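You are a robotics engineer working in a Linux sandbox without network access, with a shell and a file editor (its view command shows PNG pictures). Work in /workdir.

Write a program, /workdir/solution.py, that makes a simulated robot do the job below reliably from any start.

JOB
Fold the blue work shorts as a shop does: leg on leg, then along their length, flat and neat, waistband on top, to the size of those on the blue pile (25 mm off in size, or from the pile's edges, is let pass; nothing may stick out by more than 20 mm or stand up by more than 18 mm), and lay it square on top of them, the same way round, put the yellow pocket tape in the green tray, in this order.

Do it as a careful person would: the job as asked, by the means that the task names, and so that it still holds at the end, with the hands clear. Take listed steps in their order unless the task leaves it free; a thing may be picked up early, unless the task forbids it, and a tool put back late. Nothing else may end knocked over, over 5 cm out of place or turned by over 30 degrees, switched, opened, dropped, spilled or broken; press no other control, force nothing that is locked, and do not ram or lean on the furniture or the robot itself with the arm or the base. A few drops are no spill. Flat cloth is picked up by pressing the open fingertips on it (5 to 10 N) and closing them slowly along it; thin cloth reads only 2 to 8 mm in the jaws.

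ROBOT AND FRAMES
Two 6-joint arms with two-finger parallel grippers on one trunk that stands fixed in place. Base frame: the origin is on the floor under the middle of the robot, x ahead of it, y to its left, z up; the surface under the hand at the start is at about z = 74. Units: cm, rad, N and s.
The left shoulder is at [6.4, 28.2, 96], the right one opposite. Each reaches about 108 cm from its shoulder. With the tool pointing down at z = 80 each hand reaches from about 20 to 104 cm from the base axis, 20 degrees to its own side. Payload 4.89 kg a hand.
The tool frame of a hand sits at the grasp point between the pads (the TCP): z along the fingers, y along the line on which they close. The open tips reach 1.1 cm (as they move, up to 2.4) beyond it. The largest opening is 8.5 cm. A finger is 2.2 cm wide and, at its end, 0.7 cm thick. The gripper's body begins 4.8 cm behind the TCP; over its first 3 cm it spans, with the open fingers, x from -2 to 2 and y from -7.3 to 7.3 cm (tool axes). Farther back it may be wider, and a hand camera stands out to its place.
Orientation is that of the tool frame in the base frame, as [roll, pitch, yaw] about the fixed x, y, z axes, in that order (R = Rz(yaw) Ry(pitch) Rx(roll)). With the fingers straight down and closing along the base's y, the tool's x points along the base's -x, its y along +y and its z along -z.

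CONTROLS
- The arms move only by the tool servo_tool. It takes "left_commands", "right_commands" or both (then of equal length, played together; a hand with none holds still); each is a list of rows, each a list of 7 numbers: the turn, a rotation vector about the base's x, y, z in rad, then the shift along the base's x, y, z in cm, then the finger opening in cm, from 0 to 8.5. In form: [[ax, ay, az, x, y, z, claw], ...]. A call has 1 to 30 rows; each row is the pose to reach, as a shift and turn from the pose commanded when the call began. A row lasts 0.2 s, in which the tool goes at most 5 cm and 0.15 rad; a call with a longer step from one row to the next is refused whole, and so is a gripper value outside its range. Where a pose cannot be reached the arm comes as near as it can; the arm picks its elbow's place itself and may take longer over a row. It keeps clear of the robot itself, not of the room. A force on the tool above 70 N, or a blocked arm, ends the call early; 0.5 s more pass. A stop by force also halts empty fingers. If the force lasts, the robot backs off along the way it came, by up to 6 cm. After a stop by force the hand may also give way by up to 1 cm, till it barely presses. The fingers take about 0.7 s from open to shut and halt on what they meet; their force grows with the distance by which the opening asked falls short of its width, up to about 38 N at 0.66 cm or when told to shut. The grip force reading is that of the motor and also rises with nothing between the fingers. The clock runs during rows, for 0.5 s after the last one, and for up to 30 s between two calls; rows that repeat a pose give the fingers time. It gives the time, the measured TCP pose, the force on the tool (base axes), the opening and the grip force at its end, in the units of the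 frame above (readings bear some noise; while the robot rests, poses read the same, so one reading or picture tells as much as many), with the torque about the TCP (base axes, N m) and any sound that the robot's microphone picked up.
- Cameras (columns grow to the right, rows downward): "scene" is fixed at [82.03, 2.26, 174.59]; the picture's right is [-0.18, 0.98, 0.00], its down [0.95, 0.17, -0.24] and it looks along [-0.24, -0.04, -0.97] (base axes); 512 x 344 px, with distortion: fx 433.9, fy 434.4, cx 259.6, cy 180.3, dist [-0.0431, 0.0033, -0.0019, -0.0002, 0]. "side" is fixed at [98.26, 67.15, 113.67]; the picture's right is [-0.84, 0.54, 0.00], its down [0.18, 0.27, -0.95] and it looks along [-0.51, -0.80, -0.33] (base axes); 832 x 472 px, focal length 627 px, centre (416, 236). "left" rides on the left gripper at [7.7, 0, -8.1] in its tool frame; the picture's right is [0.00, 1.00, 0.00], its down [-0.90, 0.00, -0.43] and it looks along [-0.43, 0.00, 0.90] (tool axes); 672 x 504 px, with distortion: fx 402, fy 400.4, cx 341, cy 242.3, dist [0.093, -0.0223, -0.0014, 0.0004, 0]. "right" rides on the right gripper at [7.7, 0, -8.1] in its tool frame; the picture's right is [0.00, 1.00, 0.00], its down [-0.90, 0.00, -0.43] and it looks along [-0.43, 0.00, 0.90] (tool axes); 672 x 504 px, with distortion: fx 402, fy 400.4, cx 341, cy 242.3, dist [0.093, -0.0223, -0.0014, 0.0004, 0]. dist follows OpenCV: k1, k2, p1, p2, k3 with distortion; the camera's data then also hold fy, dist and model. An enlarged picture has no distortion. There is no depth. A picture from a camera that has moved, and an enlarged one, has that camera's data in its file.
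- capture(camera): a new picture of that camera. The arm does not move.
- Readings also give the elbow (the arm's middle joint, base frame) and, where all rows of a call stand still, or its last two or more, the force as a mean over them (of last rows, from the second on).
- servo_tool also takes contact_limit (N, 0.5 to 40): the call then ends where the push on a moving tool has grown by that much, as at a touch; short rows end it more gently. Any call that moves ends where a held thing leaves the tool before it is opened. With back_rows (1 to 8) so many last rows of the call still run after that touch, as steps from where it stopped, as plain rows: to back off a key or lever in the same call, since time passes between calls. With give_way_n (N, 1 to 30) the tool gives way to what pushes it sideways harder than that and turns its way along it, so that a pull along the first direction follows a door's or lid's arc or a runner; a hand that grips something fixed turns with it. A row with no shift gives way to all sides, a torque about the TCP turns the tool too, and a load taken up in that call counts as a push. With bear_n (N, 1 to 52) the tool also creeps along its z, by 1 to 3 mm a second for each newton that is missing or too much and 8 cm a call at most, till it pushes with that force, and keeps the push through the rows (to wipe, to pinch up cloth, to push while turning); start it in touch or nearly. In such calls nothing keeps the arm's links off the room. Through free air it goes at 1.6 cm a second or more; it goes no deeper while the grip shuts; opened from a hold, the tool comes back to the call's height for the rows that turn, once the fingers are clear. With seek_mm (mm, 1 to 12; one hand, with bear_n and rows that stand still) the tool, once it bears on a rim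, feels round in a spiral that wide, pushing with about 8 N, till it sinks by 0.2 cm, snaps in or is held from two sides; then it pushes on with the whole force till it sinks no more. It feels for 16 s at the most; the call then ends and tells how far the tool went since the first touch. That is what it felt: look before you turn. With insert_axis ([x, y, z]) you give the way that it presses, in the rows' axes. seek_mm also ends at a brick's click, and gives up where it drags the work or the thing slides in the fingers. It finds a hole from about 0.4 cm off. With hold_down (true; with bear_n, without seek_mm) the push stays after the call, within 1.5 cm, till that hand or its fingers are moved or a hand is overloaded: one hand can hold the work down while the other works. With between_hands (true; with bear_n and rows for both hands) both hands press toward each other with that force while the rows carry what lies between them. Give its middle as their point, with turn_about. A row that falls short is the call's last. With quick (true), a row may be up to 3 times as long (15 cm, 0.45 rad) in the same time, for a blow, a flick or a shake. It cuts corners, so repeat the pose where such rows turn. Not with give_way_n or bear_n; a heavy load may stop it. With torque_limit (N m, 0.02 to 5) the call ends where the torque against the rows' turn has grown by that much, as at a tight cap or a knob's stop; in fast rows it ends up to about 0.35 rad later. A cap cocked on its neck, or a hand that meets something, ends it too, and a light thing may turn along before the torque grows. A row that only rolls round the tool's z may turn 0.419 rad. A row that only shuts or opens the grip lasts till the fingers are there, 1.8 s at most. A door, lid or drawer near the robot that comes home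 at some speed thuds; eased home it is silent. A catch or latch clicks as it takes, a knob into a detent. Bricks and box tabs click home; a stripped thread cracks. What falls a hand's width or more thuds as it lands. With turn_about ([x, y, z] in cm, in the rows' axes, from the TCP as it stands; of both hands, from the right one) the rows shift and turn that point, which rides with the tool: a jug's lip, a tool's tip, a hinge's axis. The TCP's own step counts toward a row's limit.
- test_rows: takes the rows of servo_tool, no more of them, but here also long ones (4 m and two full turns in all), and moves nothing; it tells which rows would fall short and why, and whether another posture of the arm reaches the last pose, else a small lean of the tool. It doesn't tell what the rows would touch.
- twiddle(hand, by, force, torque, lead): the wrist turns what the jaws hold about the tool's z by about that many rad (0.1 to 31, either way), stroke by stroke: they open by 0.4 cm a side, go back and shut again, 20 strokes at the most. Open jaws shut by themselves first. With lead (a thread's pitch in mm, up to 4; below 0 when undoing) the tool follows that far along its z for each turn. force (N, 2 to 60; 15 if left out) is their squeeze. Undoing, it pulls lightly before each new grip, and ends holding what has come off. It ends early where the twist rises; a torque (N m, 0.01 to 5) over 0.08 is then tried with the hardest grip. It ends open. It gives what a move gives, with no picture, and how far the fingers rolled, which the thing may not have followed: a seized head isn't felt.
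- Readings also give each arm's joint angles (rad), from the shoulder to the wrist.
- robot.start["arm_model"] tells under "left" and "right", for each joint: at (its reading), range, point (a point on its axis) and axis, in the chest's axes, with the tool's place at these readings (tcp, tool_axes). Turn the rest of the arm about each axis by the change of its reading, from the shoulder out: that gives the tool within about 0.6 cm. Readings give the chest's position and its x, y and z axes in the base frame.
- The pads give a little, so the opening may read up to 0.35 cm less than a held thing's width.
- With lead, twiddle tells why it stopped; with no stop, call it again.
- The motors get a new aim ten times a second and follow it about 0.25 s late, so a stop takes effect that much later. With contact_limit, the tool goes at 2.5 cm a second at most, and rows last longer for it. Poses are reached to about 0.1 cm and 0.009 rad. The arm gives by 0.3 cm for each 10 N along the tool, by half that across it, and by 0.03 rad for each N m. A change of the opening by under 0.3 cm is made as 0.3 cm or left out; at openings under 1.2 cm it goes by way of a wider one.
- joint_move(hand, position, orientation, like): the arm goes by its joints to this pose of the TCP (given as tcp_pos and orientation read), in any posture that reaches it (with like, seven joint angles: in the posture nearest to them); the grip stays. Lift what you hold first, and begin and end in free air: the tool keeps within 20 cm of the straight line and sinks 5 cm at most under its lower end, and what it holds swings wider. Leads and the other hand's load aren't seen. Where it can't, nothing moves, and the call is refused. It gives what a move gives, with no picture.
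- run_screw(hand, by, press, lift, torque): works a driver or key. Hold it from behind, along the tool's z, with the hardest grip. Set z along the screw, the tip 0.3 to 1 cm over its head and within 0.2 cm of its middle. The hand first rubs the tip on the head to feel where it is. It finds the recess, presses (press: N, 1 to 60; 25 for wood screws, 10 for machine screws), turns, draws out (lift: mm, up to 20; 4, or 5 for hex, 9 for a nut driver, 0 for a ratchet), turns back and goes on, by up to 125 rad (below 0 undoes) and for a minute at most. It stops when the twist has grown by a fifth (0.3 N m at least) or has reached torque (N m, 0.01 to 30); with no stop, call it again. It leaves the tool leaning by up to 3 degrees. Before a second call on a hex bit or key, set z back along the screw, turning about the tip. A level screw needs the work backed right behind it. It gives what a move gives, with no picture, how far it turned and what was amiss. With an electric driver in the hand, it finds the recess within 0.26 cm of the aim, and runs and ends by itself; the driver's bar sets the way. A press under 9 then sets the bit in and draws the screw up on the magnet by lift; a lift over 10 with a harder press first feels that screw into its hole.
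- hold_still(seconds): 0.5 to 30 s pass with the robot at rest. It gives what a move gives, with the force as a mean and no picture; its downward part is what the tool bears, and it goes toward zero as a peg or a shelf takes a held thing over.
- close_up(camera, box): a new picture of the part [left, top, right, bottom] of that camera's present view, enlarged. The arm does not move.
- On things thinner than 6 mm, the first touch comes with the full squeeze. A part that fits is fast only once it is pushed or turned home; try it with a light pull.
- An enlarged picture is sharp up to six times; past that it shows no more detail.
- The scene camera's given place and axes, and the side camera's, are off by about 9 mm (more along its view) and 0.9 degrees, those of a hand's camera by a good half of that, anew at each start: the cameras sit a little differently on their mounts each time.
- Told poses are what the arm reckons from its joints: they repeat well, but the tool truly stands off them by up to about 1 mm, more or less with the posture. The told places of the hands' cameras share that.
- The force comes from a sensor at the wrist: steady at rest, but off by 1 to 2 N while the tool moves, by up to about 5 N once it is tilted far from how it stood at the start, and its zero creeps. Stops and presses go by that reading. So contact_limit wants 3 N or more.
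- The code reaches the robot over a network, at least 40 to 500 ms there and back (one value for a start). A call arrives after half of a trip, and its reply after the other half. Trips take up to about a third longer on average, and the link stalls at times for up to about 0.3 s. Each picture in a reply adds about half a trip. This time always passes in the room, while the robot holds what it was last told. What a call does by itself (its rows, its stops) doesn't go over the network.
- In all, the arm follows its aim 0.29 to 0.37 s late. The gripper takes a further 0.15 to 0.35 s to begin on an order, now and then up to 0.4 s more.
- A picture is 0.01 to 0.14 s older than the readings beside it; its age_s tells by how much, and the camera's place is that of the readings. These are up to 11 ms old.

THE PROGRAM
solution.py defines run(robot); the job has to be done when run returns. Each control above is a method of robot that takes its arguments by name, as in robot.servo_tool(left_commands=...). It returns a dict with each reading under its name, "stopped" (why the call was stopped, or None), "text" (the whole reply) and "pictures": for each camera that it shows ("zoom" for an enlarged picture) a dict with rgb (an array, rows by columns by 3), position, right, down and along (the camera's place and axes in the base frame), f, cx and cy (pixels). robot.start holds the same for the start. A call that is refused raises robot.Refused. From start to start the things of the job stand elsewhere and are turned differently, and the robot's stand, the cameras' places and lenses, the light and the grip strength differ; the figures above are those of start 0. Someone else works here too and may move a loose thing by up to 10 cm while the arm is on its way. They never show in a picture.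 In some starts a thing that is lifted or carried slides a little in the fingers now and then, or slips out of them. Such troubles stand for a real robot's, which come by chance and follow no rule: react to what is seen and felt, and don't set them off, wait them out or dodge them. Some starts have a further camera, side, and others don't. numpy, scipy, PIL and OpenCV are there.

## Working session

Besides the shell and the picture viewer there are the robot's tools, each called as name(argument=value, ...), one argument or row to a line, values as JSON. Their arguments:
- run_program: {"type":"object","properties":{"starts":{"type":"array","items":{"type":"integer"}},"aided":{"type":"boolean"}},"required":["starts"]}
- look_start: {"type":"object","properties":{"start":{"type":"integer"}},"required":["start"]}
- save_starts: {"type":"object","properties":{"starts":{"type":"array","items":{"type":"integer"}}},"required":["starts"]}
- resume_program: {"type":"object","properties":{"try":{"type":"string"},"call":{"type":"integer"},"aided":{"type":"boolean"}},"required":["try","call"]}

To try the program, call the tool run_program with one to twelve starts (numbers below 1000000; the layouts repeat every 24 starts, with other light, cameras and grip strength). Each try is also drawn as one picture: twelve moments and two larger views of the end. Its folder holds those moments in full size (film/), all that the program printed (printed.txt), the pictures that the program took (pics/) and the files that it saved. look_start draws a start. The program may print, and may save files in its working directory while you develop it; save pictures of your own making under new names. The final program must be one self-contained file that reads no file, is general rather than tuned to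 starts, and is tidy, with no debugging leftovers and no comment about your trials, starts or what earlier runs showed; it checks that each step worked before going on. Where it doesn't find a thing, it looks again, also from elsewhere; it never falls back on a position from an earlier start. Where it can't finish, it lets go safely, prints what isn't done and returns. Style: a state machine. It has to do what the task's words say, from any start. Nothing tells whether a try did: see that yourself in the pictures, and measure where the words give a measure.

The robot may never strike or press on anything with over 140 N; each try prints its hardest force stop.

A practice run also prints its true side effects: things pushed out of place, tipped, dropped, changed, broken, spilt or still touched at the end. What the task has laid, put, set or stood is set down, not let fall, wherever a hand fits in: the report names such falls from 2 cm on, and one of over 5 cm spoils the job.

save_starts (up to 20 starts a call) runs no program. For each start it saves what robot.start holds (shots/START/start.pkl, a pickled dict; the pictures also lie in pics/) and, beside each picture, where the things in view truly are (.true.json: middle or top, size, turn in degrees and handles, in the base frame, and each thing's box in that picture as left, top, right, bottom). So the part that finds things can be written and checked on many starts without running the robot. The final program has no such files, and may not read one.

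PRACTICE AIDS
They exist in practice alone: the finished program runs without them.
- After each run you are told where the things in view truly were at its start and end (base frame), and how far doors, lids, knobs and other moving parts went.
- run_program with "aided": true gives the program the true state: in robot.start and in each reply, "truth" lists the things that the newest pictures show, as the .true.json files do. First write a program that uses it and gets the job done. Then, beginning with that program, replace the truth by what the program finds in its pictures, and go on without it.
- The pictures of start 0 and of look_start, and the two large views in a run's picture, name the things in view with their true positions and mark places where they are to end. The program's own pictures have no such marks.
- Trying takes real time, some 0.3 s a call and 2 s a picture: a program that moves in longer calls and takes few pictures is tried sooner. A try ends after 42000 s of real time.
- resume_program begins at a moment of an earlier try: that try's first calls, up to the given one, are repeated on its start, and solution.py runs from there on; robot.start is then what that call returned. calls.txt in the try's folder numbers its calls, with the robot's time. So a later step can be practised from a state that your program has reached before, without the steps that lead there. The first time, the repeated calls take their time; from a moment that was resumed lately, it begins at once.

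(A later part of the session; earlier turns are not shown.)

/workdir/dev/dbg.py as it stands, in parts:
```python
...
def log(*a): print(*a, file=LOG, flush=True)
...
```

```bash
cd /workdir; grep -v '^       own' runs/020_start126/log.txt | grep -B9 -A10 'TROUBLE' | cut -c1-250; echo ......; grep -v '^       own' runs/020_start123/log.txt | grep -B10 -A16 'TROUBLE' | cut -c1-250; for s in 127 152 126 123; do grep '^on pile' runs/020_start$s/log.txt | tail -1; grep '^truth' runs/020_start$s/log.txt | cut -c1-1500; done
```

```text
  #12 capture right CALIBRATE
mount {'left': [-0.3, 0.28, -0.01, -0.29, -0.08, 0.04], 'right': [-0.21, -0.35, -0.07, 0.27, -0.23, -0.04]} pile [ 42.  -21.1] 11.3234996121044 tray [ 30.5 -31.1] 90.0 tape [48.2 32.3] table [53.5 -1.1] 0.0 [30.8 54.8]
[{'name': 'yellow pocket tape', 'centre': [48.3, 32.2, 75.4], 'size': [5.0, 4.8, 2.8], 'yaw': -77.0, 'tilt': 0, 'foot_top_z': [74.0, 76.8]}, {'name': 'green tray', 'top': [30.5, -31.0, 74.4], 'size': [13.0, 7.6], 'yaw': -90.0}, {'name': 'green tray',
== PARK_TAPE
  #13 rows 8 wall 76 t 18.0  L [ 44.  46. 116.] F[-0.4 -0.4  0.2] o8.52 R [46.8 30.5 97.9] F[ 0.3 -0.1 -0.2] o8.52
  #14 capture right PARK_TAPE
  #15 rows 6 wall 87 t 20.5  L [ 44.  46. 116.] F[ 0.1  0.2 -0.1] o8.52 R [48.4 32.3 81. ] F[0.1 0.3 0. ] o8.52
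  #16 rows 5 wall 94 t 23.1  R [48.3 32.3 76.5] F[0.3 0.4 0.3] o8.52
  #17 rows 1 wall 99 t 24.8  R [48.3 32.3 76.5] F[0.5 0.1 0.4] o3.76
TROUBLE Trouble('the tape is not in the fingers')
== trouble
  #18 capture scene trouble
  #19 capture side trouble
== PARK_TAPE
  #20 rows 6 wall 111 t 27.3  L [ 44.1  46.  116. ] F[-0.3  0.2  0. ] o8.52 R [47.  30.4 97.9] F[0.4 0.3 0.6] o8.52
  #21 capture right PARK_TAPE
  #22 rows 5 wall 120 t 29.6  L [ 44.   46.  116.1] F[ 0.   0.1 -0.5] o8.52 R [41.4 25.4 81. ] F[0.5 0.3 0.1] o8.52
  #23 rows 5 wall 128 t 32.2  R [41.5 25.4 76.5] F[0.1 0.1 0.1] o8.48
  #24 rows 1 wall 135 t 33.9  R [41.5 25.4 76.5] F[0.  0.9 1. ] o5.16
  #25 rows 22 wall 158 t 39.2  R [ 36.4 -49.5  77.9] F[ 0.6  0.6 -0.7] o5.16
--
  #76 rows 30 wall 3496 t 156.3  L [ 60.3 -20.4 109.3] F[ 1.5 -0.4 -1.1] o0.92 R [ 66.7 -42.6 109.3] F[-0.5  0.5 -0.5] o0.80
  #77 rows 3 wall 3532 t 157.8  L [ 60.4 -20.4 109.2] F[ 0.7 -0.4 -0.8] o0.92 R [ 66.7 -42.6 109.3] F[ 0.1  0.2 -0.8] o0.80
  #78 rows 6 wall 3585 t 159.8  L [ 61.2 -20.2  88.5] F[ 0.6 -0.6 -0.4] o0.92 R [ 67.6 -42.4  88.4] F[-0.4  0.1  0.5] o0.76
  #79 rows 4 wall 3632 t 161.4  L [ 50.1 -22.3  82.3] F[ 1.9 -1.   0.4] o0.92 R [ 55.1 -44.9  82.4] F[1.2 0.8 0.7] o0.76
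  #80 capture scene FLING
on pile C [29.5, 0.7, 74.1] W [32.6, 17.6, 77.7] [27.5, 17.3, 75.0] H [26.0, 28.8, 76.1] [25.5, 24.8, 75.9] top 82.6 box [[8.1, -0.3], [8.6, 27.7], [25.8, 29.5], [30.3, -0.4]]
== STACK
  #81 rows 5 wall 3686 t 163.1  L [ 44.7 -23.   81.4] F[ 2.2 -2.7  0.6] o0.92 R [ 48.6 -46.5  81.3] F[1.4 3.4 0.2] o0.76
     ! left hand out of reach, approached as far as the arm can: row 3 (row 3: the arm would meet the other arm; short by 0.9 cm and 0.052 rad)
TROUBLE Trouble('an arm fell short')
== trouble
  #82 capture scene trouble
  #83 capture side trouble
== STACK
  #84 rows 4 wall 3758 t 165.3  L [ 42.7 -23.1  80.1] F[ 3.2 -3.4  2.3] o0.84 R [ 47.5 -46.8  80.3] F[-0.4  3.6  1.1] o0.76
  #85 rows 9 wall 3821 t 167.9  L [ 39.4 -22.8  84.8] F[1.8 0.5 1.5] o2.64 R [ 45.6 -49.1  85.7] F[ 0.2 -0.3 -0.3] o2.56
on pile C [26.5, 0.9, 78.0] W [24.9, 18.3, 80.5] [26.7, 18.5, 78.0] H [18.3, 29.4, 78.7] [18.5, 25.7, 77.8] top 81.0 box [[0.5, -0.3], [-0.7, 26.9], [18.5, 30.5], [26.5, 0.9]]
  #86 capture scene STACK
  #87 capture side STACK
== SMOOTH
......
  #92 capture left low
  #93 capture side low
== STOW_TAPE
  #94 rows 4 wall 4570 t 227.6  R [ 59.7 -36.   99.7] F[-0.2  0.2 -0.1] o8.52
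  #95 capture right STOW_TAPE
  #96 rows 4 wall 4577 t 230.2  R [ 57.3 -56.1  97.7] F[-0.7  0.6 -0.3] o8.52
  #97 capture right STOW_TAPE
  #98 rows 8 wall 4585 t 233.7  L [ 44.  46. 116.] F[-0.9 -0.2  0.3] o8.52 R [ 53.9 -54.4  81. ] F[ 0.5 -0.2 -0.2] o8.52
  #99 rows 5 wall 4590 t 236.6  R [ 53.9 -54.5  76.6] F[-0.4 -0.1  0.4] o8.52
  #100 rows 1 wall 4593 t 238.6  R [ 53.9 -54.5  76.6] F[-0.1  0.2  0.1] o3.84
TROUBLE Trouble('the tape is not in the fingers')
== trouble
  #101 capture scene trouble
  #102 capture side trouble
== STOW_TAPE
  #103 rows 6 wall 4604 t 243.0  R [ 59.7 -36.6  99.6] F[-0.3 -0.6 -0.1] o8.52
  #104 capture right STOW_TAPE
  #105 rows 4 wall 4613 t 245.7  R [ 57.6 -56.6  97.7] F[-0.2 -0.1 -0.3] o8.52
  #106 capture right STOW_TAPE
  #107 rows 5 wall 4621 t 248.6  L [ 44.  46. 116.] F[-0.8 -0.5  0. ] o8.52 R [ 60.9 -53.8  81. ] F[0.  0.2 0.3] o8.52
  #108 rows 5 wall 4626 t 251.4  R [ 60.8 -53.9  76.4] F[0.2 0.2 0.4] o8.52
  #109 rows 1 wall 4630 t 253.4  R [ 60.8 -53.9  76.5] F[-0.1  0.2  1.1] o5.08
  #110 rows 9 wall 4641 t 256.6  R [ 55.4 -36.   80.7] F[ 0.  -0.3 -0.6] o5.08
  #111 rows 8 wall 4650 t 259.5 stopped in row 8 (right hand): the force on the tool changed by as much as was asked; the commanded pose now l R [ 55.4 -36.   76.9] F[ 0.  -0.1  0.5] o5.08
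  #112 rows 6 wall 4654 t 261.8  R [ 55.5 -36.   83. ] F[-0.1 -0.1  0. ] o6.52
== CHECK_TAPE
  #113 rows 4 wall 4658 t 263.6  R [ 59.8 -36.6  97.6] F[-0.7  0.  -0.2] o8.52
on pile C [26.1, 0.5, 78.3] W [24.8, 19.1, 79.7] [26.4, 18.2, 77.9] H [17.8, 31.1, 78.6] [19.1, 29.6, 77.4] top 80.2 box [[1.3, -0.9], [-1.3, 26.1], [18.7, 31.0], [26.1, 0.5]]
truth [{'name': 'blue work shorts', 'centre': [59.1, -29.3, 78.1], 'corners': [[58.8, -11.8, 77.4], [41.3, -32.5, 78.1], [55.0, -47.9, 77.3], [78.4, -27.0, 78.3]], 'top_z': 80.2, 'own_corners': [[54.2, -47.4, 78.6], [56.1, -46.9, 77.4], [66.8, -41.6, 79.7], [68.6, -41.7, 77.9]], 'lies_open': 0.3, 'neck': [78.4, -27.0, 78.3]}, {'name': 'yellow pocket tape', 'centre': [33.4, -26.3, 75.4], 'size': [5.0, 4.8, 2.8], 'yaw': -102.0, 'tilt': 0, 'foot_top_z': [74.0, 76.8]}, {'name': 'green tray', 'top': [42.1, -15.2, 74.4], 'size': [13.0, 7.6], 'yaw': -135.0}, {'name': 'folded blue work shorts', 'centre': [59.6, -32.2, 76.4], 'size': [31.7, 27.8, 1.6], 'yaw': -124.0, 'tilt': 0, 'foot_top_z': [75.6, 77.2]}, {'name': 'folded blue work shorts', 'centre': [59.6, -31.5, 74.8], 'size': [31.7, 27.8, 1.6], 'yaw': -126.0, 'tilt': 0, 'foot_top_z': [73.7, 75.8]}]
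on pile C [27.1, 1.7, 77.7] W [25.0, 19.7, 79.7] [25.9, 19.0, 77.5] H [19.1, 29.9, 79.5] [18.8, 30.1, 78.1] top 80.1 box [[0.9, -0.5], [-1.6, 26.6], [19.1, 29.9], [27.1, 1.7]]
truth [{'name': 'blue work shorts', 'centre': [59.6, -32.1, 78.2], 'corners': [[59.5, -14.4, 78.0], [41.3, -34.6, 78.5], [55.9, -49.6, 79.5], [79.2, -31.9, 77.7]], 'top_z': 80.1, 'own_corners': [[55.9, -49.6, 79.5], [55.6, -49.6, 78.1], [66.7, -45.0, 79.7], [67.9, -45.0, 77.5]], 'lies_open': 0.3, 'neck': [79.2, -31.9, 77.7]}, {'name': 'yellow pocket tape', 'centre': [33.0, -26.5, 75.4], 'size': [5.0, 4.8, 2.8], 'yaw': 160.0, 'tilt': 0, 'foot_top_z': [74.0, 76.8]}, {'name': 'green tray', 'top': [42.1, -15.2, 74.4], 'size': [13.0, 7.6], 'yaw': -135.0}, {'name': 'folded blue work shorts', 'centre': [60.2, -34.6, 76.4], 'size': [31.7, 27.8, 1.6], 'yaw': -127.0, 'tilt': 0, 'foot_top_z': [75.6, 77.2]}, {'name': 'folded blue work shorts', 'centre': [59.9, -33.9, 74.8], 'size': [31.7, 27.8, 1.6], 'yaw': -129.0, 'tilt': 0, 'foot_top_z': [73.7, 75.8]}]
on pile C [26.6, 0.9, 77.9] W [25.0, 18.4, 79.4] [26.8, 18.5, 77.9] H [18.2, 29.6, 78.2] [18.4, 26.1, 77.7] top 80.2 box [[0.4, -0.3], [-0.9, 26.9], [18.2, 30.8], [26.6, 0.9]]
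truth [{'name': 'blue work shorts', 'centre': [56.1, -32.5, 78.1], 'corners': [[42.6, -20.8, 78.1], [46.5, -47.8, 78.6], [66.0, -48.0, 77.8], [68.6, -17.0, 77.9]], 'top_z': 80.2, 'own_corners': [[65.8, -46.8, 78.2], [65.3, -43.3, 77.7], [70.3, -34.5, 79.4], [72.1, -34.3, 77.9]], 'lies_open': 0.31, 'neck': [68.6, -17.0, 77.9]}, {'name': 'yellow pocket tape', 'centre': [36.3, -49.4, 75.4], 'size': [5.0, 4.8, 2.8], 'yaw': -82.0, 'tilt': 0, 'foot_top_z': [74.0, 76.8]}, {'name': 'green tray', 'top': [30.5, -31.0, 74.4], 'size': [13.0, 7.6], 'yaw': -90.0}, {'name': 'folded blue work shorts', 'centre': [58.4, -33.8, 76.4], 'size': [31.7, 27.8, 1.6], 'yaw': -78.0, 'tilt': 0, 'foot_top_z': [75.6, 77.2]}, {'name': 'folded blue work shorts', 'centre': [57.9, -33.3, 74.8], 'size': [31.7, 27.8, 1.6], 'yaw': -81.0, 'tilt': 0, 'foot_top_z': [73.7, 75.8]}]
on pile C [27.6, 1.0, 78.2] W [26.0, 19.1, 79.6] [27.6, 18.3, 77.5] H [20.3, 30.7, 78.4] [19.9, 29.0, 77.3] top 80.1 box [[-0.3, 26.6], [20.3, 30.7], [27.6, 1.0], [1.4, -0.1]]
truth [{'name': 'blue work shorts', 'centre': [84.6, -32.8, 78.2], 'corners': [[71.8, -45.6, 78.8], [92.3, -49.8, 78.4], [99.9, -20.2, 78.2], [73.7, -18.9, 78.8]], 'top_z': 80.1, 'own_corners': [[92.3, -49.8, 78.4], [91.9, -48.1, 77.3], [98.1, -38.3, 79.6], [99.7, -37.5, 77.5]], 'lies_open': 0.31, 'neck': [99.9, -20.2, 78.2]}, {'name': 'yellow pocket tape', 'centre': [53.8, -54.4, 75.4], 'size': [5.0, 4.8, 2.8], 'yaw': 165.0, 'tilt': 0, 'foot_top_z': [74.0, 76.8]}, {'name': 'green tray', 'top': [55.5, -36.0, 74.4], 'size': [13.0, 7.6], 'yaw': -90.0}, {'name': 'folded blue work shorts', 'centre': [85.7, -34.5, 76.4], 'size': [31.7, 27.8, 1.6], 'yaw': -90.0, 'tilt': 0, 'foot_top_z': [75.6, 77.2]}, {'name': 'folded blue work shorts', 'centre': [84.9, -34.6, 74.8],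 'size': [31.7, 27.8, 1.6], 'yaw': -93.0, 'tilt': 0, 'foot_top_z': [73.7, 75.8]}]
```

```bash
cd /workdir/dev; sed -n 330,728p core.py
```

```text
    x, y = d @ np.float32(pic["right"]) / safe, d @ np.float32(pic["down"]) / safe
    k1, k2, p1, p2, _ = pic.get("dist", np.zeros(5))
    r2 = np.minimum(x * x + y * y, 1.5)
    gain = 1 + r2 * (k1 + r2 * k2)
    u = pic["cx"] + pic["f"] * (x * gain + 2 * p1 * x * y + p2 * (r2 + 2 * x * x))
    v = pic["cy"] + pic.get("fy", pic["f"]) * (y * gain + 2 * p2 * x * y + p1 * (r2 + 2 * y * y))
    return np.stack([u, v], -1).astype(np.float32), depth


def robot_mask(pic, camera, hands):
    mask = np.zeros(pic["rgb"].shape[:2], np.uint8)
    for hand, (arm, pos, rot, opening) in hands.items():
        if hand == camera:
            for side in (-1, 1):
                inner, end = opening / 2 - 0.5, finger_reach(opening) + 0.3
                finger = [(x, side * y, z) for x in (-1.65, 1.65) for y, z in
                          ((inner, end), (inner + 2.0, end), (inner + 4.1, -3.5), (inner - 0.6, -5.0), (inner + 4.1, -5.0))]
                pixels, _ = project(pic, pos + np.array(finger) @ rot.T)
                cv2.fillConvexPoly(mask, cv2.convexHull(pixels.astype(np.int32)), 1)
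        else:
            balls = arm.spheres(pos, rot)
            for pixel, depth, radius in zip(*project(pic, balls[:, :3]), balls[:, 3]):
                if depth > 8.0:
                    cv2.circle(mask, (int(pixel[0]), int(pixel[1])), int(1.15 * pic["f"] * radius / depth), 1, -1)
    return mask.astype(bool)


class Grid:
    """Square cells over the table's plane: columns run along x, rows along y."""

    CELL = 0.25
    ORIGIN = np.array([5.0, -80.0])
    SHAPE = (660, 540)
    XY = ORIGIN + CELL * np.dstack(np.meshgrid(np.arange(SHAPE[1]), np.arange(SHAPE[0])))

    @classmethod
    def cells(cls, xy):
        return np.round((np.asarray(xy) - cls.ORIGIN) / cls.CELL).astype(np.int32)

    @classmethod
    def fill(cls, polygon):
        return cv2.fillPoly(np.zeros(cls.SHAPE, np.uint8), [cls.cells(polygon)], 1).astype(bool)

    @classmethod
    def read(cls, image, xy):
        c = cls.cells(xy)
        return image[np.clip(c[..., 1], 0, cls.SHAPE[0] - 1), np.clip(c[..., 0], 0, cls.SHAPE[1] - 1)]

    @classmethod
    def sample(cls, image, xy):
        cells = (np.reshape(xy, (-1, 2)) - cls.ORIGIN) / cls.CELL
        return map_coordinates(image, cells.T[::-1], order=1, mode="nearest").reshape(np.shape(xy)[:-1])

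    @classmethod
    def morph(cls, mask, operation, radius):
        size = 2 * int(round(radius / cls.CELL)) + 1
        disc = cv2.getStructuringElement(cv2.MORPH_ELLIPSE, (size, size))
        return cv2.morphologyEx(mask.astype(np.uint8), operation, disc).astype(bool)

    @classmethod
    def depth(cls, mask):
        """How far each cell lies inside the mask."""
        return cls.CELL * cv2.distanceTransform(mask.astype(np.uint8), cv2.DIST_L2, 5)

    @classmethod
    def outside(cls, mask):
        """A function that gives how far points lie outside the mask; inside, it is below zero."""
        field = cls.depth(~mask) - cls.depth(mask)
        return lambda xy: cls.sample(field, xy)

    @classmethod
    def area(cls, mask):
        return float(mask.sum()) * cls.CELL ** 2

    @classmethod
    def blobs(cls, mask, least):
        """Connected parts of at least that area, the largest first, with their holes filled."""
        found, _ = cv2.findContours(mask.astype(np.uint8), cv2.RETR_EXTERNAL, cv2.CHAIN_APPROX_SIMPLE)
        found = sorted((c for c in found if cv2.contourArea(c) * cls.CELL ** 2 >= least), key=cv2.contourArea, reverse=True)
        return [cv2.fillPoly(np.zeros(cls.SHAPE, np.uint8), [c], 1).astype(bool) for c in found]

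    @classmethod
    def outline(cls, mask):
        found, _ = cv2.findContours(mask.astype(np.uint8), cv2.RETR_EXTERNAL, cv2.CHAIN_APPROX_NONE)
        return cls.ORIGIN + cls.CELL * max(found, key=cv2.contourArea)[:, 0]


class TopView:
    """A picture laid onto a level plane, with its colours taken relative to the table's."""

    def __init__(self, pic, z=TABLE_Z, table=None):
        pixels, depth = project(pic, np.dstack([Grid.XY, np.full(Grid.SHAPE, z)]))
        rgb = cv2.remap(pic["rgb"], pixels, None, cv2.INTER_LINEAR)
        free = np.uint8(~pic["hidden"])
        free[:2] = free[-2:] = free[:, :2] = free[:, -2:] = 0
        self.seen = cv2.remap(free, pixels, None, cv2.INTER_NEAREST).astype(bool) & (depth > 1.0)
        colour = np.log(cv2.GaussianBlur(rgb.astype(np.float32), (0, 0), 0.8) + 3.0)
        where = self.seen if table is None else self.seen & table
        samples = colour[where][::7] if where.sum() > 700 else colour.reshape(-1, 3)[::7]
        warm = 2 * samples[:, 0] - samples[:, 2]
        white = np.median(samples[warm >= np.percentile(warm, 85)], axis=0)
        colour -= white
        self.light = colour[..., 0]
        self.green = colour[..., 1] - colour[..., 0]
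        self.blue = colour[..., 2] - colour[..., 0]
        grey = np.log(cv2.GaussianBlur(pic["rgb"].astype(np.float32).sum(2), (0, 0), 0.7) + 10.0)
        self.grey = cv2.GaussianBlur(cv2.remap(grey, pixels, None, cv2.INTER_LINEAR), (0, 0), 0.8)

    def table(self):
        return self.seen & (self.light > -0.42) & (np.abs(self.blue) < 0.12) & (np.abs(self.green) < 0.07)

    def cloth(self):
        return (self.seen & (self.blue - 0.2 * self.light > 0.3) & (self.blue > -0.1) & (self.light < -0.3)
                & (self.green < 0.72 * self.blue + 0.08))

    def yellow(self):
        return self.seen & (self.blue < -0.55) & (self.green < 0.1) & (self.green > -0.4) & (self.light > -0.9)

    def tray(self):
        return self.seen & (self.green > 0.4) & (self.green - self.blue > 0.3)


def cloth_in(views):
    """Cells that some view shows as cloth and none as bare table."""
    return np.any([v.cloth() for v in views], axis=0) & ~np.any([v.table() for v in views], axis=0)


def best_span(values):
    """First and last index of the run with the largest sum."""
    total = np.r_[0.0, np.cumsum(values)]
    last = int(np.argmax(total - np.minimum.accumulate(total)))
    return int(np.argmin(total[:last + 1])), last


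def best_path(gain, bend):
    """For each row the column of the path that gathers the most gain, where a step sideways costs bend."""
    total, steps = gain[0], []
    for row in gain[1:]:
        ways = np.array([np.r_[-np.inf, total[:-1]] - bend, total, np.r_[total[1:], -np.inf] - bend])
        total = ways.max(0) + row
        steps.append(ways.argmax(0) - 1)
    path = [int(total.argmax())]
    for step in steps[::-1]:
        path.insert(0, path[0] + step[path[0]])
    return np.arange(len(gain)), np.array(path)


class Table:
    """The rectangle of the table top; inward points from its near edge to its far edge."""

    def __init__(self, views):
        votes = np.zeros(Grid.SHAPE, np.float32)
        for v in views:
            plain = v.table()
            votes += np.where(plain, np.clip(1.4 + 5 * v.light, -0.3, 1), np.where(v.cloth() | v.tray(), -0.05, -1.0)) * v.seen
        votes = np.clip(votes, -1, 1) - 0.02
        parts = Grid.blobs(Grid.morph(votes > 0.5, cv2.MORPH_OPEN, 1.5), 1500.0)
        if not parts:
            raise Trouble("the table is not in view")
        (cx, cy), (w, h), angle = cv2.minAreaRect(Grid.outline(parts[0]).astype(np.float32))
        angle += 90.0 if w > h else 0.0
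        angle += 180.0 if direction(angle) @ (cx, cy) < 0 else 0.0
        fits = [self.fit(votes, np.array([cx, cy]), angle + change) for change in np.arange(-6.0, 6.1, 0.5)]
        _, self.yaw, self.middle, self.half = max(fits, key=lambda f: f[0])
        self.yaw = wrap(self.yaw)
        self.inward = direction(self.yaw)
        self.across = left_of(self.inward)
        self.mask = self.clearance(Grid.XY) > 0.0

    @staticmethod
    def fit(votes, middle, yaw):
        steps = np.arange(-80.0, 80.0, 0.5)
        axes = np.array([direction(yaw), left_of(direction(yaw))])
        cut = Grid.read(votes, middle + steps[:, None, None] * axes[0] + steps[None, :, None] * axes[1])
        rows, cols = (130, 190), (90, 230)
        for _ in range(3):
            rows = best_span(cut[:, cols[0]:cols[1]].sum(1))
            cols = best_span(cut[rows[0]:rows[1]].sum(0))
        spans = np.array([rows, cols]) * 0.5 - 80.25
        return cut[rows[0]:rows[1], cols[0]:cols[1]].sum(), yaw, middle + spans.mean(1) @ axes, np.diff(spans)[:, 0] / 2

    def clearance(self, xy):
        """How far a point lies inside the nearest edge."""
        d = np.asarray(xy) - self.middle
        return np.minimum(self.half[0] - np.abs(d @ self.inward), self.half[1] - np.abs(d @ self.across))


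def inward_at(mask, point, radius=5.0):
    inside = Grid.XY[mask]
    return unit(inside[np.linalg.norm(inside - point, axis=1) < radius].mean(0) - point)


def corners(mask, radius=4.0):
    """Convex corners of an outline, the sharpest first, as (tip, inward direction, opening angle)."""
    size = 2 * int(radius / Grid.CELL) + 1
    disc = cv2.getStructuringElement(cv2.MORPH_ELLIPSE, (size, size)).astype(np.float32)
    line = Grid.outline(mask)
    angle = 360.0 * Grid.read(cv2.filter2D(mask.astype(np.float32), -1, disc / disc.sum()), line)
    found = []
    for k in np.argsort(angle):
        if angle[k] > 150.0:
            break
        if all(dist(line[k], tip) > 1.5 * radius for tip, _, _ in found):
            found.append((line[k], inward_at(mask, line[k]), float(angle[k])))
    return found


class Frame:
    """Axes of a thing on the table: a runs along its length, b to the right of that."""

    def __init__(self, origin, yaw):
        self.origin, self.yaw = np.asarray(origin, float), yaw
        self.a = direction(yaw)
        self.b = -left_of(self.a)

    def place(self, ab):
        return self.origin + np.asarray(ab, float) @ np.array([self.a, self.b])

    def local(self, xy):
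        return (np.asarray(xy) - self.origin) @ np.array([self.a, self.b]).T

    def moved(self, ab):
        return Frame(self.place(ab), self.yaw)

    def along(self, points, weights=None):
        """The frame shifted sideways and turned so that its a axis runs through the points."""
        slope, offset = np.polyfit(*self.local(points).T, 1, w=weights)
        return Frame(self.place((0.0, offset)), self.yaw - np.degrees(np.arctan(slope)))


def patch(a_range, b_range, count=8):
    return np.array([(a, b) for a in np.linspace(*a_range, count) for b in np.linspace(*b_range, count)])


def line_between(start, end, spacing=0.5):
    return np.linspace(start, end, int(dist(start, end) / spacing) + 2)


def along_outline(polygon, spacing=1.0):
    return np.vstack([line_between(p, q, spacing)[:-1] for p, q in zip(polygon, np.roll(polygon, -1, axis=0))])


def whole_part(view, mask, table, least, most):
    """The largest part of the mask on the table, if its area is right and all of it is in the picture."""
    parts = Grid.blobs(Grid.morph(mask & (table.clearance(Grid.XY) > -1.0), cv2.MORPH_CLOSE, 0.5), least)
    return next((part for part in parts if Grid.area(part) < most and view.seen[Grid.morph(part, cv2.MORPH_DILATE, 0.5)].all()), None)


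def find_tape(pic, table):
    view = TopView(pic, TAPE_LABEL_Z, table.mask)
    part = whole_part(view, view.yellow(), table, 8.0, 50.0)
    if part is None or table.clearance(Grid.XY[part].mean(0)) < 1.0 or np.ptp(Grid.XY[part], axis=0).max() > 10.0:
        return None
    label = part & (view.light < -0.7) & (view.blue > -0.3)
    return Frame(Grid.XY[label if Grid.area(label) > 2.0 else part].mean(0), table.yaw)


def find_tray(pic, table):
    view = TopView(pic, TRAY_MIDDLE_Z, table.mask)
    part = whole_part(view, view.tray(), table, 70.0, 250.0)
    if part is None:
        return None
    middle, (w, h), angle = cv2.minAreaRect(Grid.outline(part).astype(np.float32))
    return Frame(middle, angle + (90.0 if h > w else 0.0))


def find_pile(pics, table):
    """The pile's frame, from the corner where its fold meets its straight side."""
    views = [TopView(pic, PILE_TOP - 0.6, table.mask) for pic in pics]
    cloth = Grid.morph(cloth_in(views) & (table.clearance(Grid.XY) > -2.0), cv2.MORPH_CLOSE, 0.5)
    votes = (cloth.astype(np.float32) - (np.any([v.table() for v in views], axis=0) & ~cloth))[::4, ::4]
    middle, best = PILE_SIZE / 2, (-np.inf,)
    for yaw in range(0, 360, 6):
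        shape = np.round(Frame((25, 25), yaw).place(PILE_OUTLINE - middle) * 16).astype(np.int32)
        inside = cv2.fillPoly(np.zeros((51, 51), np.uint8), [shape], 1, shift=4)
        ring = cv2.dilate(inside, np.ones((5, 5), np.uint8)) - inside
        score = cv2.filter2D(votes, -1, (inside / inside.sum() - ring / ring.sum()).astype(np.float32) / 2)
        cell = np.unravel_index(np.argmax(score), score.shape)
        best = max(best, (score[cell], yaw, *Grid.XY[::4, ::4][cell]))
    if best[0] < 0.7:
        return None
    outside, rim = Grid.outside(cloth), along_outline(PILE_OUTLINE) - middle
    start = np.array(best[1:])
    fit = least_squares(lambda p: outside(Frame(p[1:] + start[1:] - 10.0, p[0] + start[0] - 10.0).place(rim)), [10.0] * 3,
                        loss="cauchy", f_scale=0.5, diff_step=0.01).x + start - 10.0
    return Frame(fit[1:], wrap(fit[0])).moved(-middle)


def far_edge(pic, pile, table):
    """How far the cloth reaches ahead, in lanes along the pile's length; NaN in lanes that are hidden."""
    view, ahead = TopView(pic, PILE_TOP, table.mask), np.arange(22.0, 40.0, 0.25)
    lanes = pile.place(np.dstack(np.meshgrid(ahead, np.arange(4.0, 14.1))))
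    cloth, bare = Grid.read(view.cloth(), lanes) & (table.clearance(lanes) > 1.0), Grid.read(view.seen & ~view.cloth(), lanes)
    ends = [best_span(lane)[1] for lane in cloth * 1.0 - bare]
    return np.array([ahead[end - 1] if end and lane[end:end + 6].any() else np.nan for end, lane in zip(ends, bare | (table.clearance(lanes) < 1.0))])


def stack_fault(pic, pile, table):
    """What is amiss with the shorts on the pile, or None."""
    view = TopView(pic, PILE_TOP + 0.8, table.mask)
    shape = Grid.fill(pile.place(PILE_OUTLINE))
    cloth = Grid.morph(view.cloth() & (table.clearance(Grid.XY) > 1.5), cv2.MORPH_OPEN, 0.5)
    stack = first(part for part in Grid.blobs(cloth, 300.0) if (part & shape).any())
    if stack is None:
        raise Trouble("the pile is not in view")
    if np.max(np.abs(pile.local(Grid.XY[stack]) - PILE_SIZE / 2) - PILE_SIZE / 2) > 2.3 or Grid.depth(~shape)[stack].max() > 3.5:
        return "the shorts stick out over the pile"
    grey = Grid.sample(view.grey, pile.place(np.dstack(np.meshgrid(np.arange(3.25, 25.3, 0.25), np.arange(2.5, 15.6, 0.5)))))
    ridge = np.clip(grey[:, 3:-3] - np.maximum(grey[:, :-6], grey[:, 6:]), -0.05, 0.2)
    return "a fold runs across the top of the shorts" if ridge[best_path(ridge, 0.004)].mean() > 0.07 else None


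class Shorts:
    """The shorts as they lie on the table, seen from above."""

    def __init__(self, views, mask):
        self.views, self.mask = views, mask
        self.outside = Grid.outside(mask)
        self.outline = Grid.outline(mask)
        self.middle = Grid.XY[mask].mean(0)
        self.area = Grid.area(mask)
        self.seen = np.any([view.seen for view in views], axis=0)

    def all_in_view(self, table):
        rim = Grid.morph(self.mask, cv2.MORPH_DILATE, 1.0) & ~self.mask & table.mask
        return bool(rim.any() and self.seen[rim].mean() > 0.95)

    def edge(self, start, way, most):
        """How far one goes from start before leaving the cloth."""
        steps = np.arange(0.0, most, 0.1)
        inside = self.outside(start + steps[:, None] * way) < 0.0
        return most if inside.all() else float(steps[np.argmin(inside)])

    def farthest(self, way):
        return self.outline[np.argmax(self.outline @ way)]

    def two_corners(self, frame, flare):
        """The left and the right corner of the end that the frame points to; with more flare, ones farther to the sides."""
        return [self.farthest(frame.a - SIDE[h] * flare * frame.b) for h in HANDS]

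    def notch(self, start, end):
        """How far the cloth's edge recedes from the line between two points."""
        return float(self.outside(line_between(mix(start, end, 0.25), mix(start, end, 0.75))).max())

    def trace(self, frame, length, stray):
        """Follows a stitched line back from the frame's origin; gives its points and how plain each is."""
        strip = frame.place(np.dstack(np.meshgrid(-np.arange(0.0, length, 0.5), np.arange(-stray - 0.5, stray + 0.51, 0.25), indexing="ij")))
        gain = 0.0
        for view in self.views:
            grey = Grid.sample(view.grey, strip)
            valley = np.minimum(grey[:, :-4], grey[:, 4:]) - grey[:, 2:-2]
            faint = np.maximum(grey[:, :-4], grey[:, 4:]) - grey[:, 2:-2] < 0.2
            gain = np.maximum(gain, np.clip((valley - 0.008) / 0.018, 0.0, 1.4) * faint * Grid.read(view.seen, strip[:, 2:-2]))
        path = best_path(gain, 0.3)
        return strip[:, 2:-2][path], np.minimum(gain[path], 1.0)

    def centre_seam(self, guess):
        """The frame at the waist's end of the centre seam, and the crotch, of shorts that lie with their waist where the guess points."""
        for _ in range(2):
            left, right = self.two_corners(guess, 0.5)
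            guess = Frame(mix(left, right, 0.5), heading(left - right) - 90.0)
        across = np.arange(-8.0, 8.1, 0.25)
        depths = np.array([15.0 + self.edge(guess.place((-15.0, b)), -guess.a, 25.0) for b in across])
        seam = Frame(guess.origin, heading(guess.origin - guess.place((-depths.min(), across[depths < depths.min() + 0.8].mean()))))
        points, plain = self.trace(seam.moved((-5.5, 0.0)), 20.0, 4.0)
        if plain.mean() > 0.6:
            seam = seam.along(points, plain + 0.01)
        top, crotch = (seam.place((start + way * self.edge(seam.place((start, 0.0)), way * seam.a, 20.0), 0.0)) for start, way in ((-8.0, 1.0), (-18.0, -1.0)))
        return Frame(top, seam.yaw), crotch

    def widths(self, seam):
        """By how much each half is wider than a flat one, from the waist down to the hip."""
        return np.array([[8.0 + self.edge(seam.place((a, 8.0 * side)), side * seam.b, 26.0) - width
                          for a, width in HALF_WIDTHS] for side in (-1.0, 1.0)])

    def band(self, seam):
        """How far the waistband's stitching lies from the waist's edge: less than its depth where it is tucked under."""
        points, plain = self.trace(Frame(seam.place((-4.5, -14.0)), seam.yaw + 90.0), 28.0, 3.5)
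        return float(-np.median(seam.local(points[14:-14])[:, 0])) if plain.mean() > 0.5 else BAND

    def doubled(self, guess):
        """The frame at the waist's end of the fold of shorts that lie leg on leg."""
        frame = guess
        for _ in range(2):
            starts = frame.place([(a, 10.0) for a in np.arange(-26.0, -3.9, 1.0)])
            frame = frame.along([start - self.edge(start, -frame.b, 16.0) * frame.b for start in starts])
        ahead = np.median([self.edge(frame.place((-10.0, b)), frame.a, 18.0) for b in np.arange(2.0, 14.0)])
        return frame.moved((ahead - 10.0, 0.0))

    def lacks(self, polygon, table):
        """How far the cloth falls short of a shape's outline, where that lies on the table."""
        rim = along_outline(polygon)
        rim = rim[(table.clearance(rim) > 1.5) & Grid.read(self.seen, rim)]
        return float(self.outside(rim).max()) if len(rim) else np.inf

    def beyond(self, polygon):
        """How far the cloth sticks out of a shape, and where."""
        out = Grid.read(Grid.depth(~Grid.fill(polygon)), self.outline)
        return float(out.max()), self.outline[np.argmax(out)]
```

```bash
cd /workdir/dev; cat > s25.py <<'E'
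"""final stack against the true pile rectangle"""
import sys,glob,numpy as np
for d in sorted(sum([glob.glob(f'/workdir/runs/{r}_*') for r in sys.argv[1].split(',')],[])):
    T=[l for l in open(d+'/log.txt') if l.startswith('truth')]
    if not T: continue
    t=eval(T[-1][6:]); s=[x for x in t if 'own_corners' in x]; p=[x for x in t if x['name'].startswith('folded')]
    if not s or not p: print(d[-12:],'hidden'); continue
    s=s[0]; p=max(p,key=lambda x:x['centre'][2]); y=np.radians(p['yaw']); b=np.array([np.cos(y),np.sin(y)]); a=np.array([-b[1],b[0]])
    L=lambda q:(np.array(q)[...,:2]-p['centre'][:2])@np.array([a,b]).T
    q=np.vstack([L(s['corners']),L(s['own_corners']),L([s['neck']])]); h=np.array(p['size'][1::-1])/2
    print(d[-12:],'pile z',p['centre'][2],'near %.1f far %.1f left %.1f right %.1f'%(-q[:,0].min()-h[0],q[:,0].max()-h[0],-q[:,1].min()-h[1],q[:,1].max()-h[1]),'size diff',np.round(np.ptp(q,axis=0)-2*h,1),'top',s['top_z'],'centre',np.round(L(s['centre']),1))
E
python3 s25.py 017,018,020; grep -h skew ../runs/020_*/printed.txt
```

```text
017_start107 pile z 76.4 near -1.1 far 0.4 left -0.6 right -2.6 size diff [-0.6 -3.2] top 80.8 centre [-0.4 -1.7]
017_start109 pile z 76.4 near -0.4 far 0.8 left -1.2 right -1.2 size diff [ 0.5 -2.4] top 80.9 centre [-1.4 -1.8]
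/017_start96 pile z 76.4 near -0.2 far 0.8 left -1.2 right -2.5 size diff [ 0.6 -3.7] top 80.7 centre [-1.1 -2.1]
/017_start99 pile z 76.4 near -0.3 far -0.4 left -1.0 right -0.5 size diff [-0.7 -1.4] top 81.4 centre [-1.6 -1.5]
018_start110 pile z 76.4 near -1.4 far 0.8 left -1.3 right -2.8 size diff [-0.6 -4.1] top 80.5 centre [-1.  -1.9]
018_start125 pile z 76.4 near -1.1 far 0.6 left 0.1 right -1.2 size diff [-0.5 -1.1] top 80.6 centre [-0.9 -2.5]
/018_start98 pile z 76.4 near 0.5 far 1.1 left -1.3 right -1.4 size diff [ 1.6 -2.7] top 79.9 centre [-1.2 -2. ]
020_start123 pile z 76.4 near 0.0 far 0.3 left -0.2 right -0.6 size diff [ 0.3 -0.8] top 80.1 centre [-1.1 -1.7]
020_start126 pile z 76.4 near 0.7 far -0.4 left 0.2 right -0.4 size diff [ 0.2 -0.2] top 80.2 centre [-2.  -1.7]
020_start127 pile z 76.4 near 1.1 far -1.1 left 0.6 right -0.2 size diff [-0.   0.4] top 80.2 centre [-2.  -2.1]
020_start152 pile z 76.4 near 1.2 far -0.4 left -0.1 right -1.1 size diff [ 0.8 -1.2] top 80.1 centre [-2.  -1.6]
skew 0.1
skew 0.0
skew 1.2
skew 1.2
```

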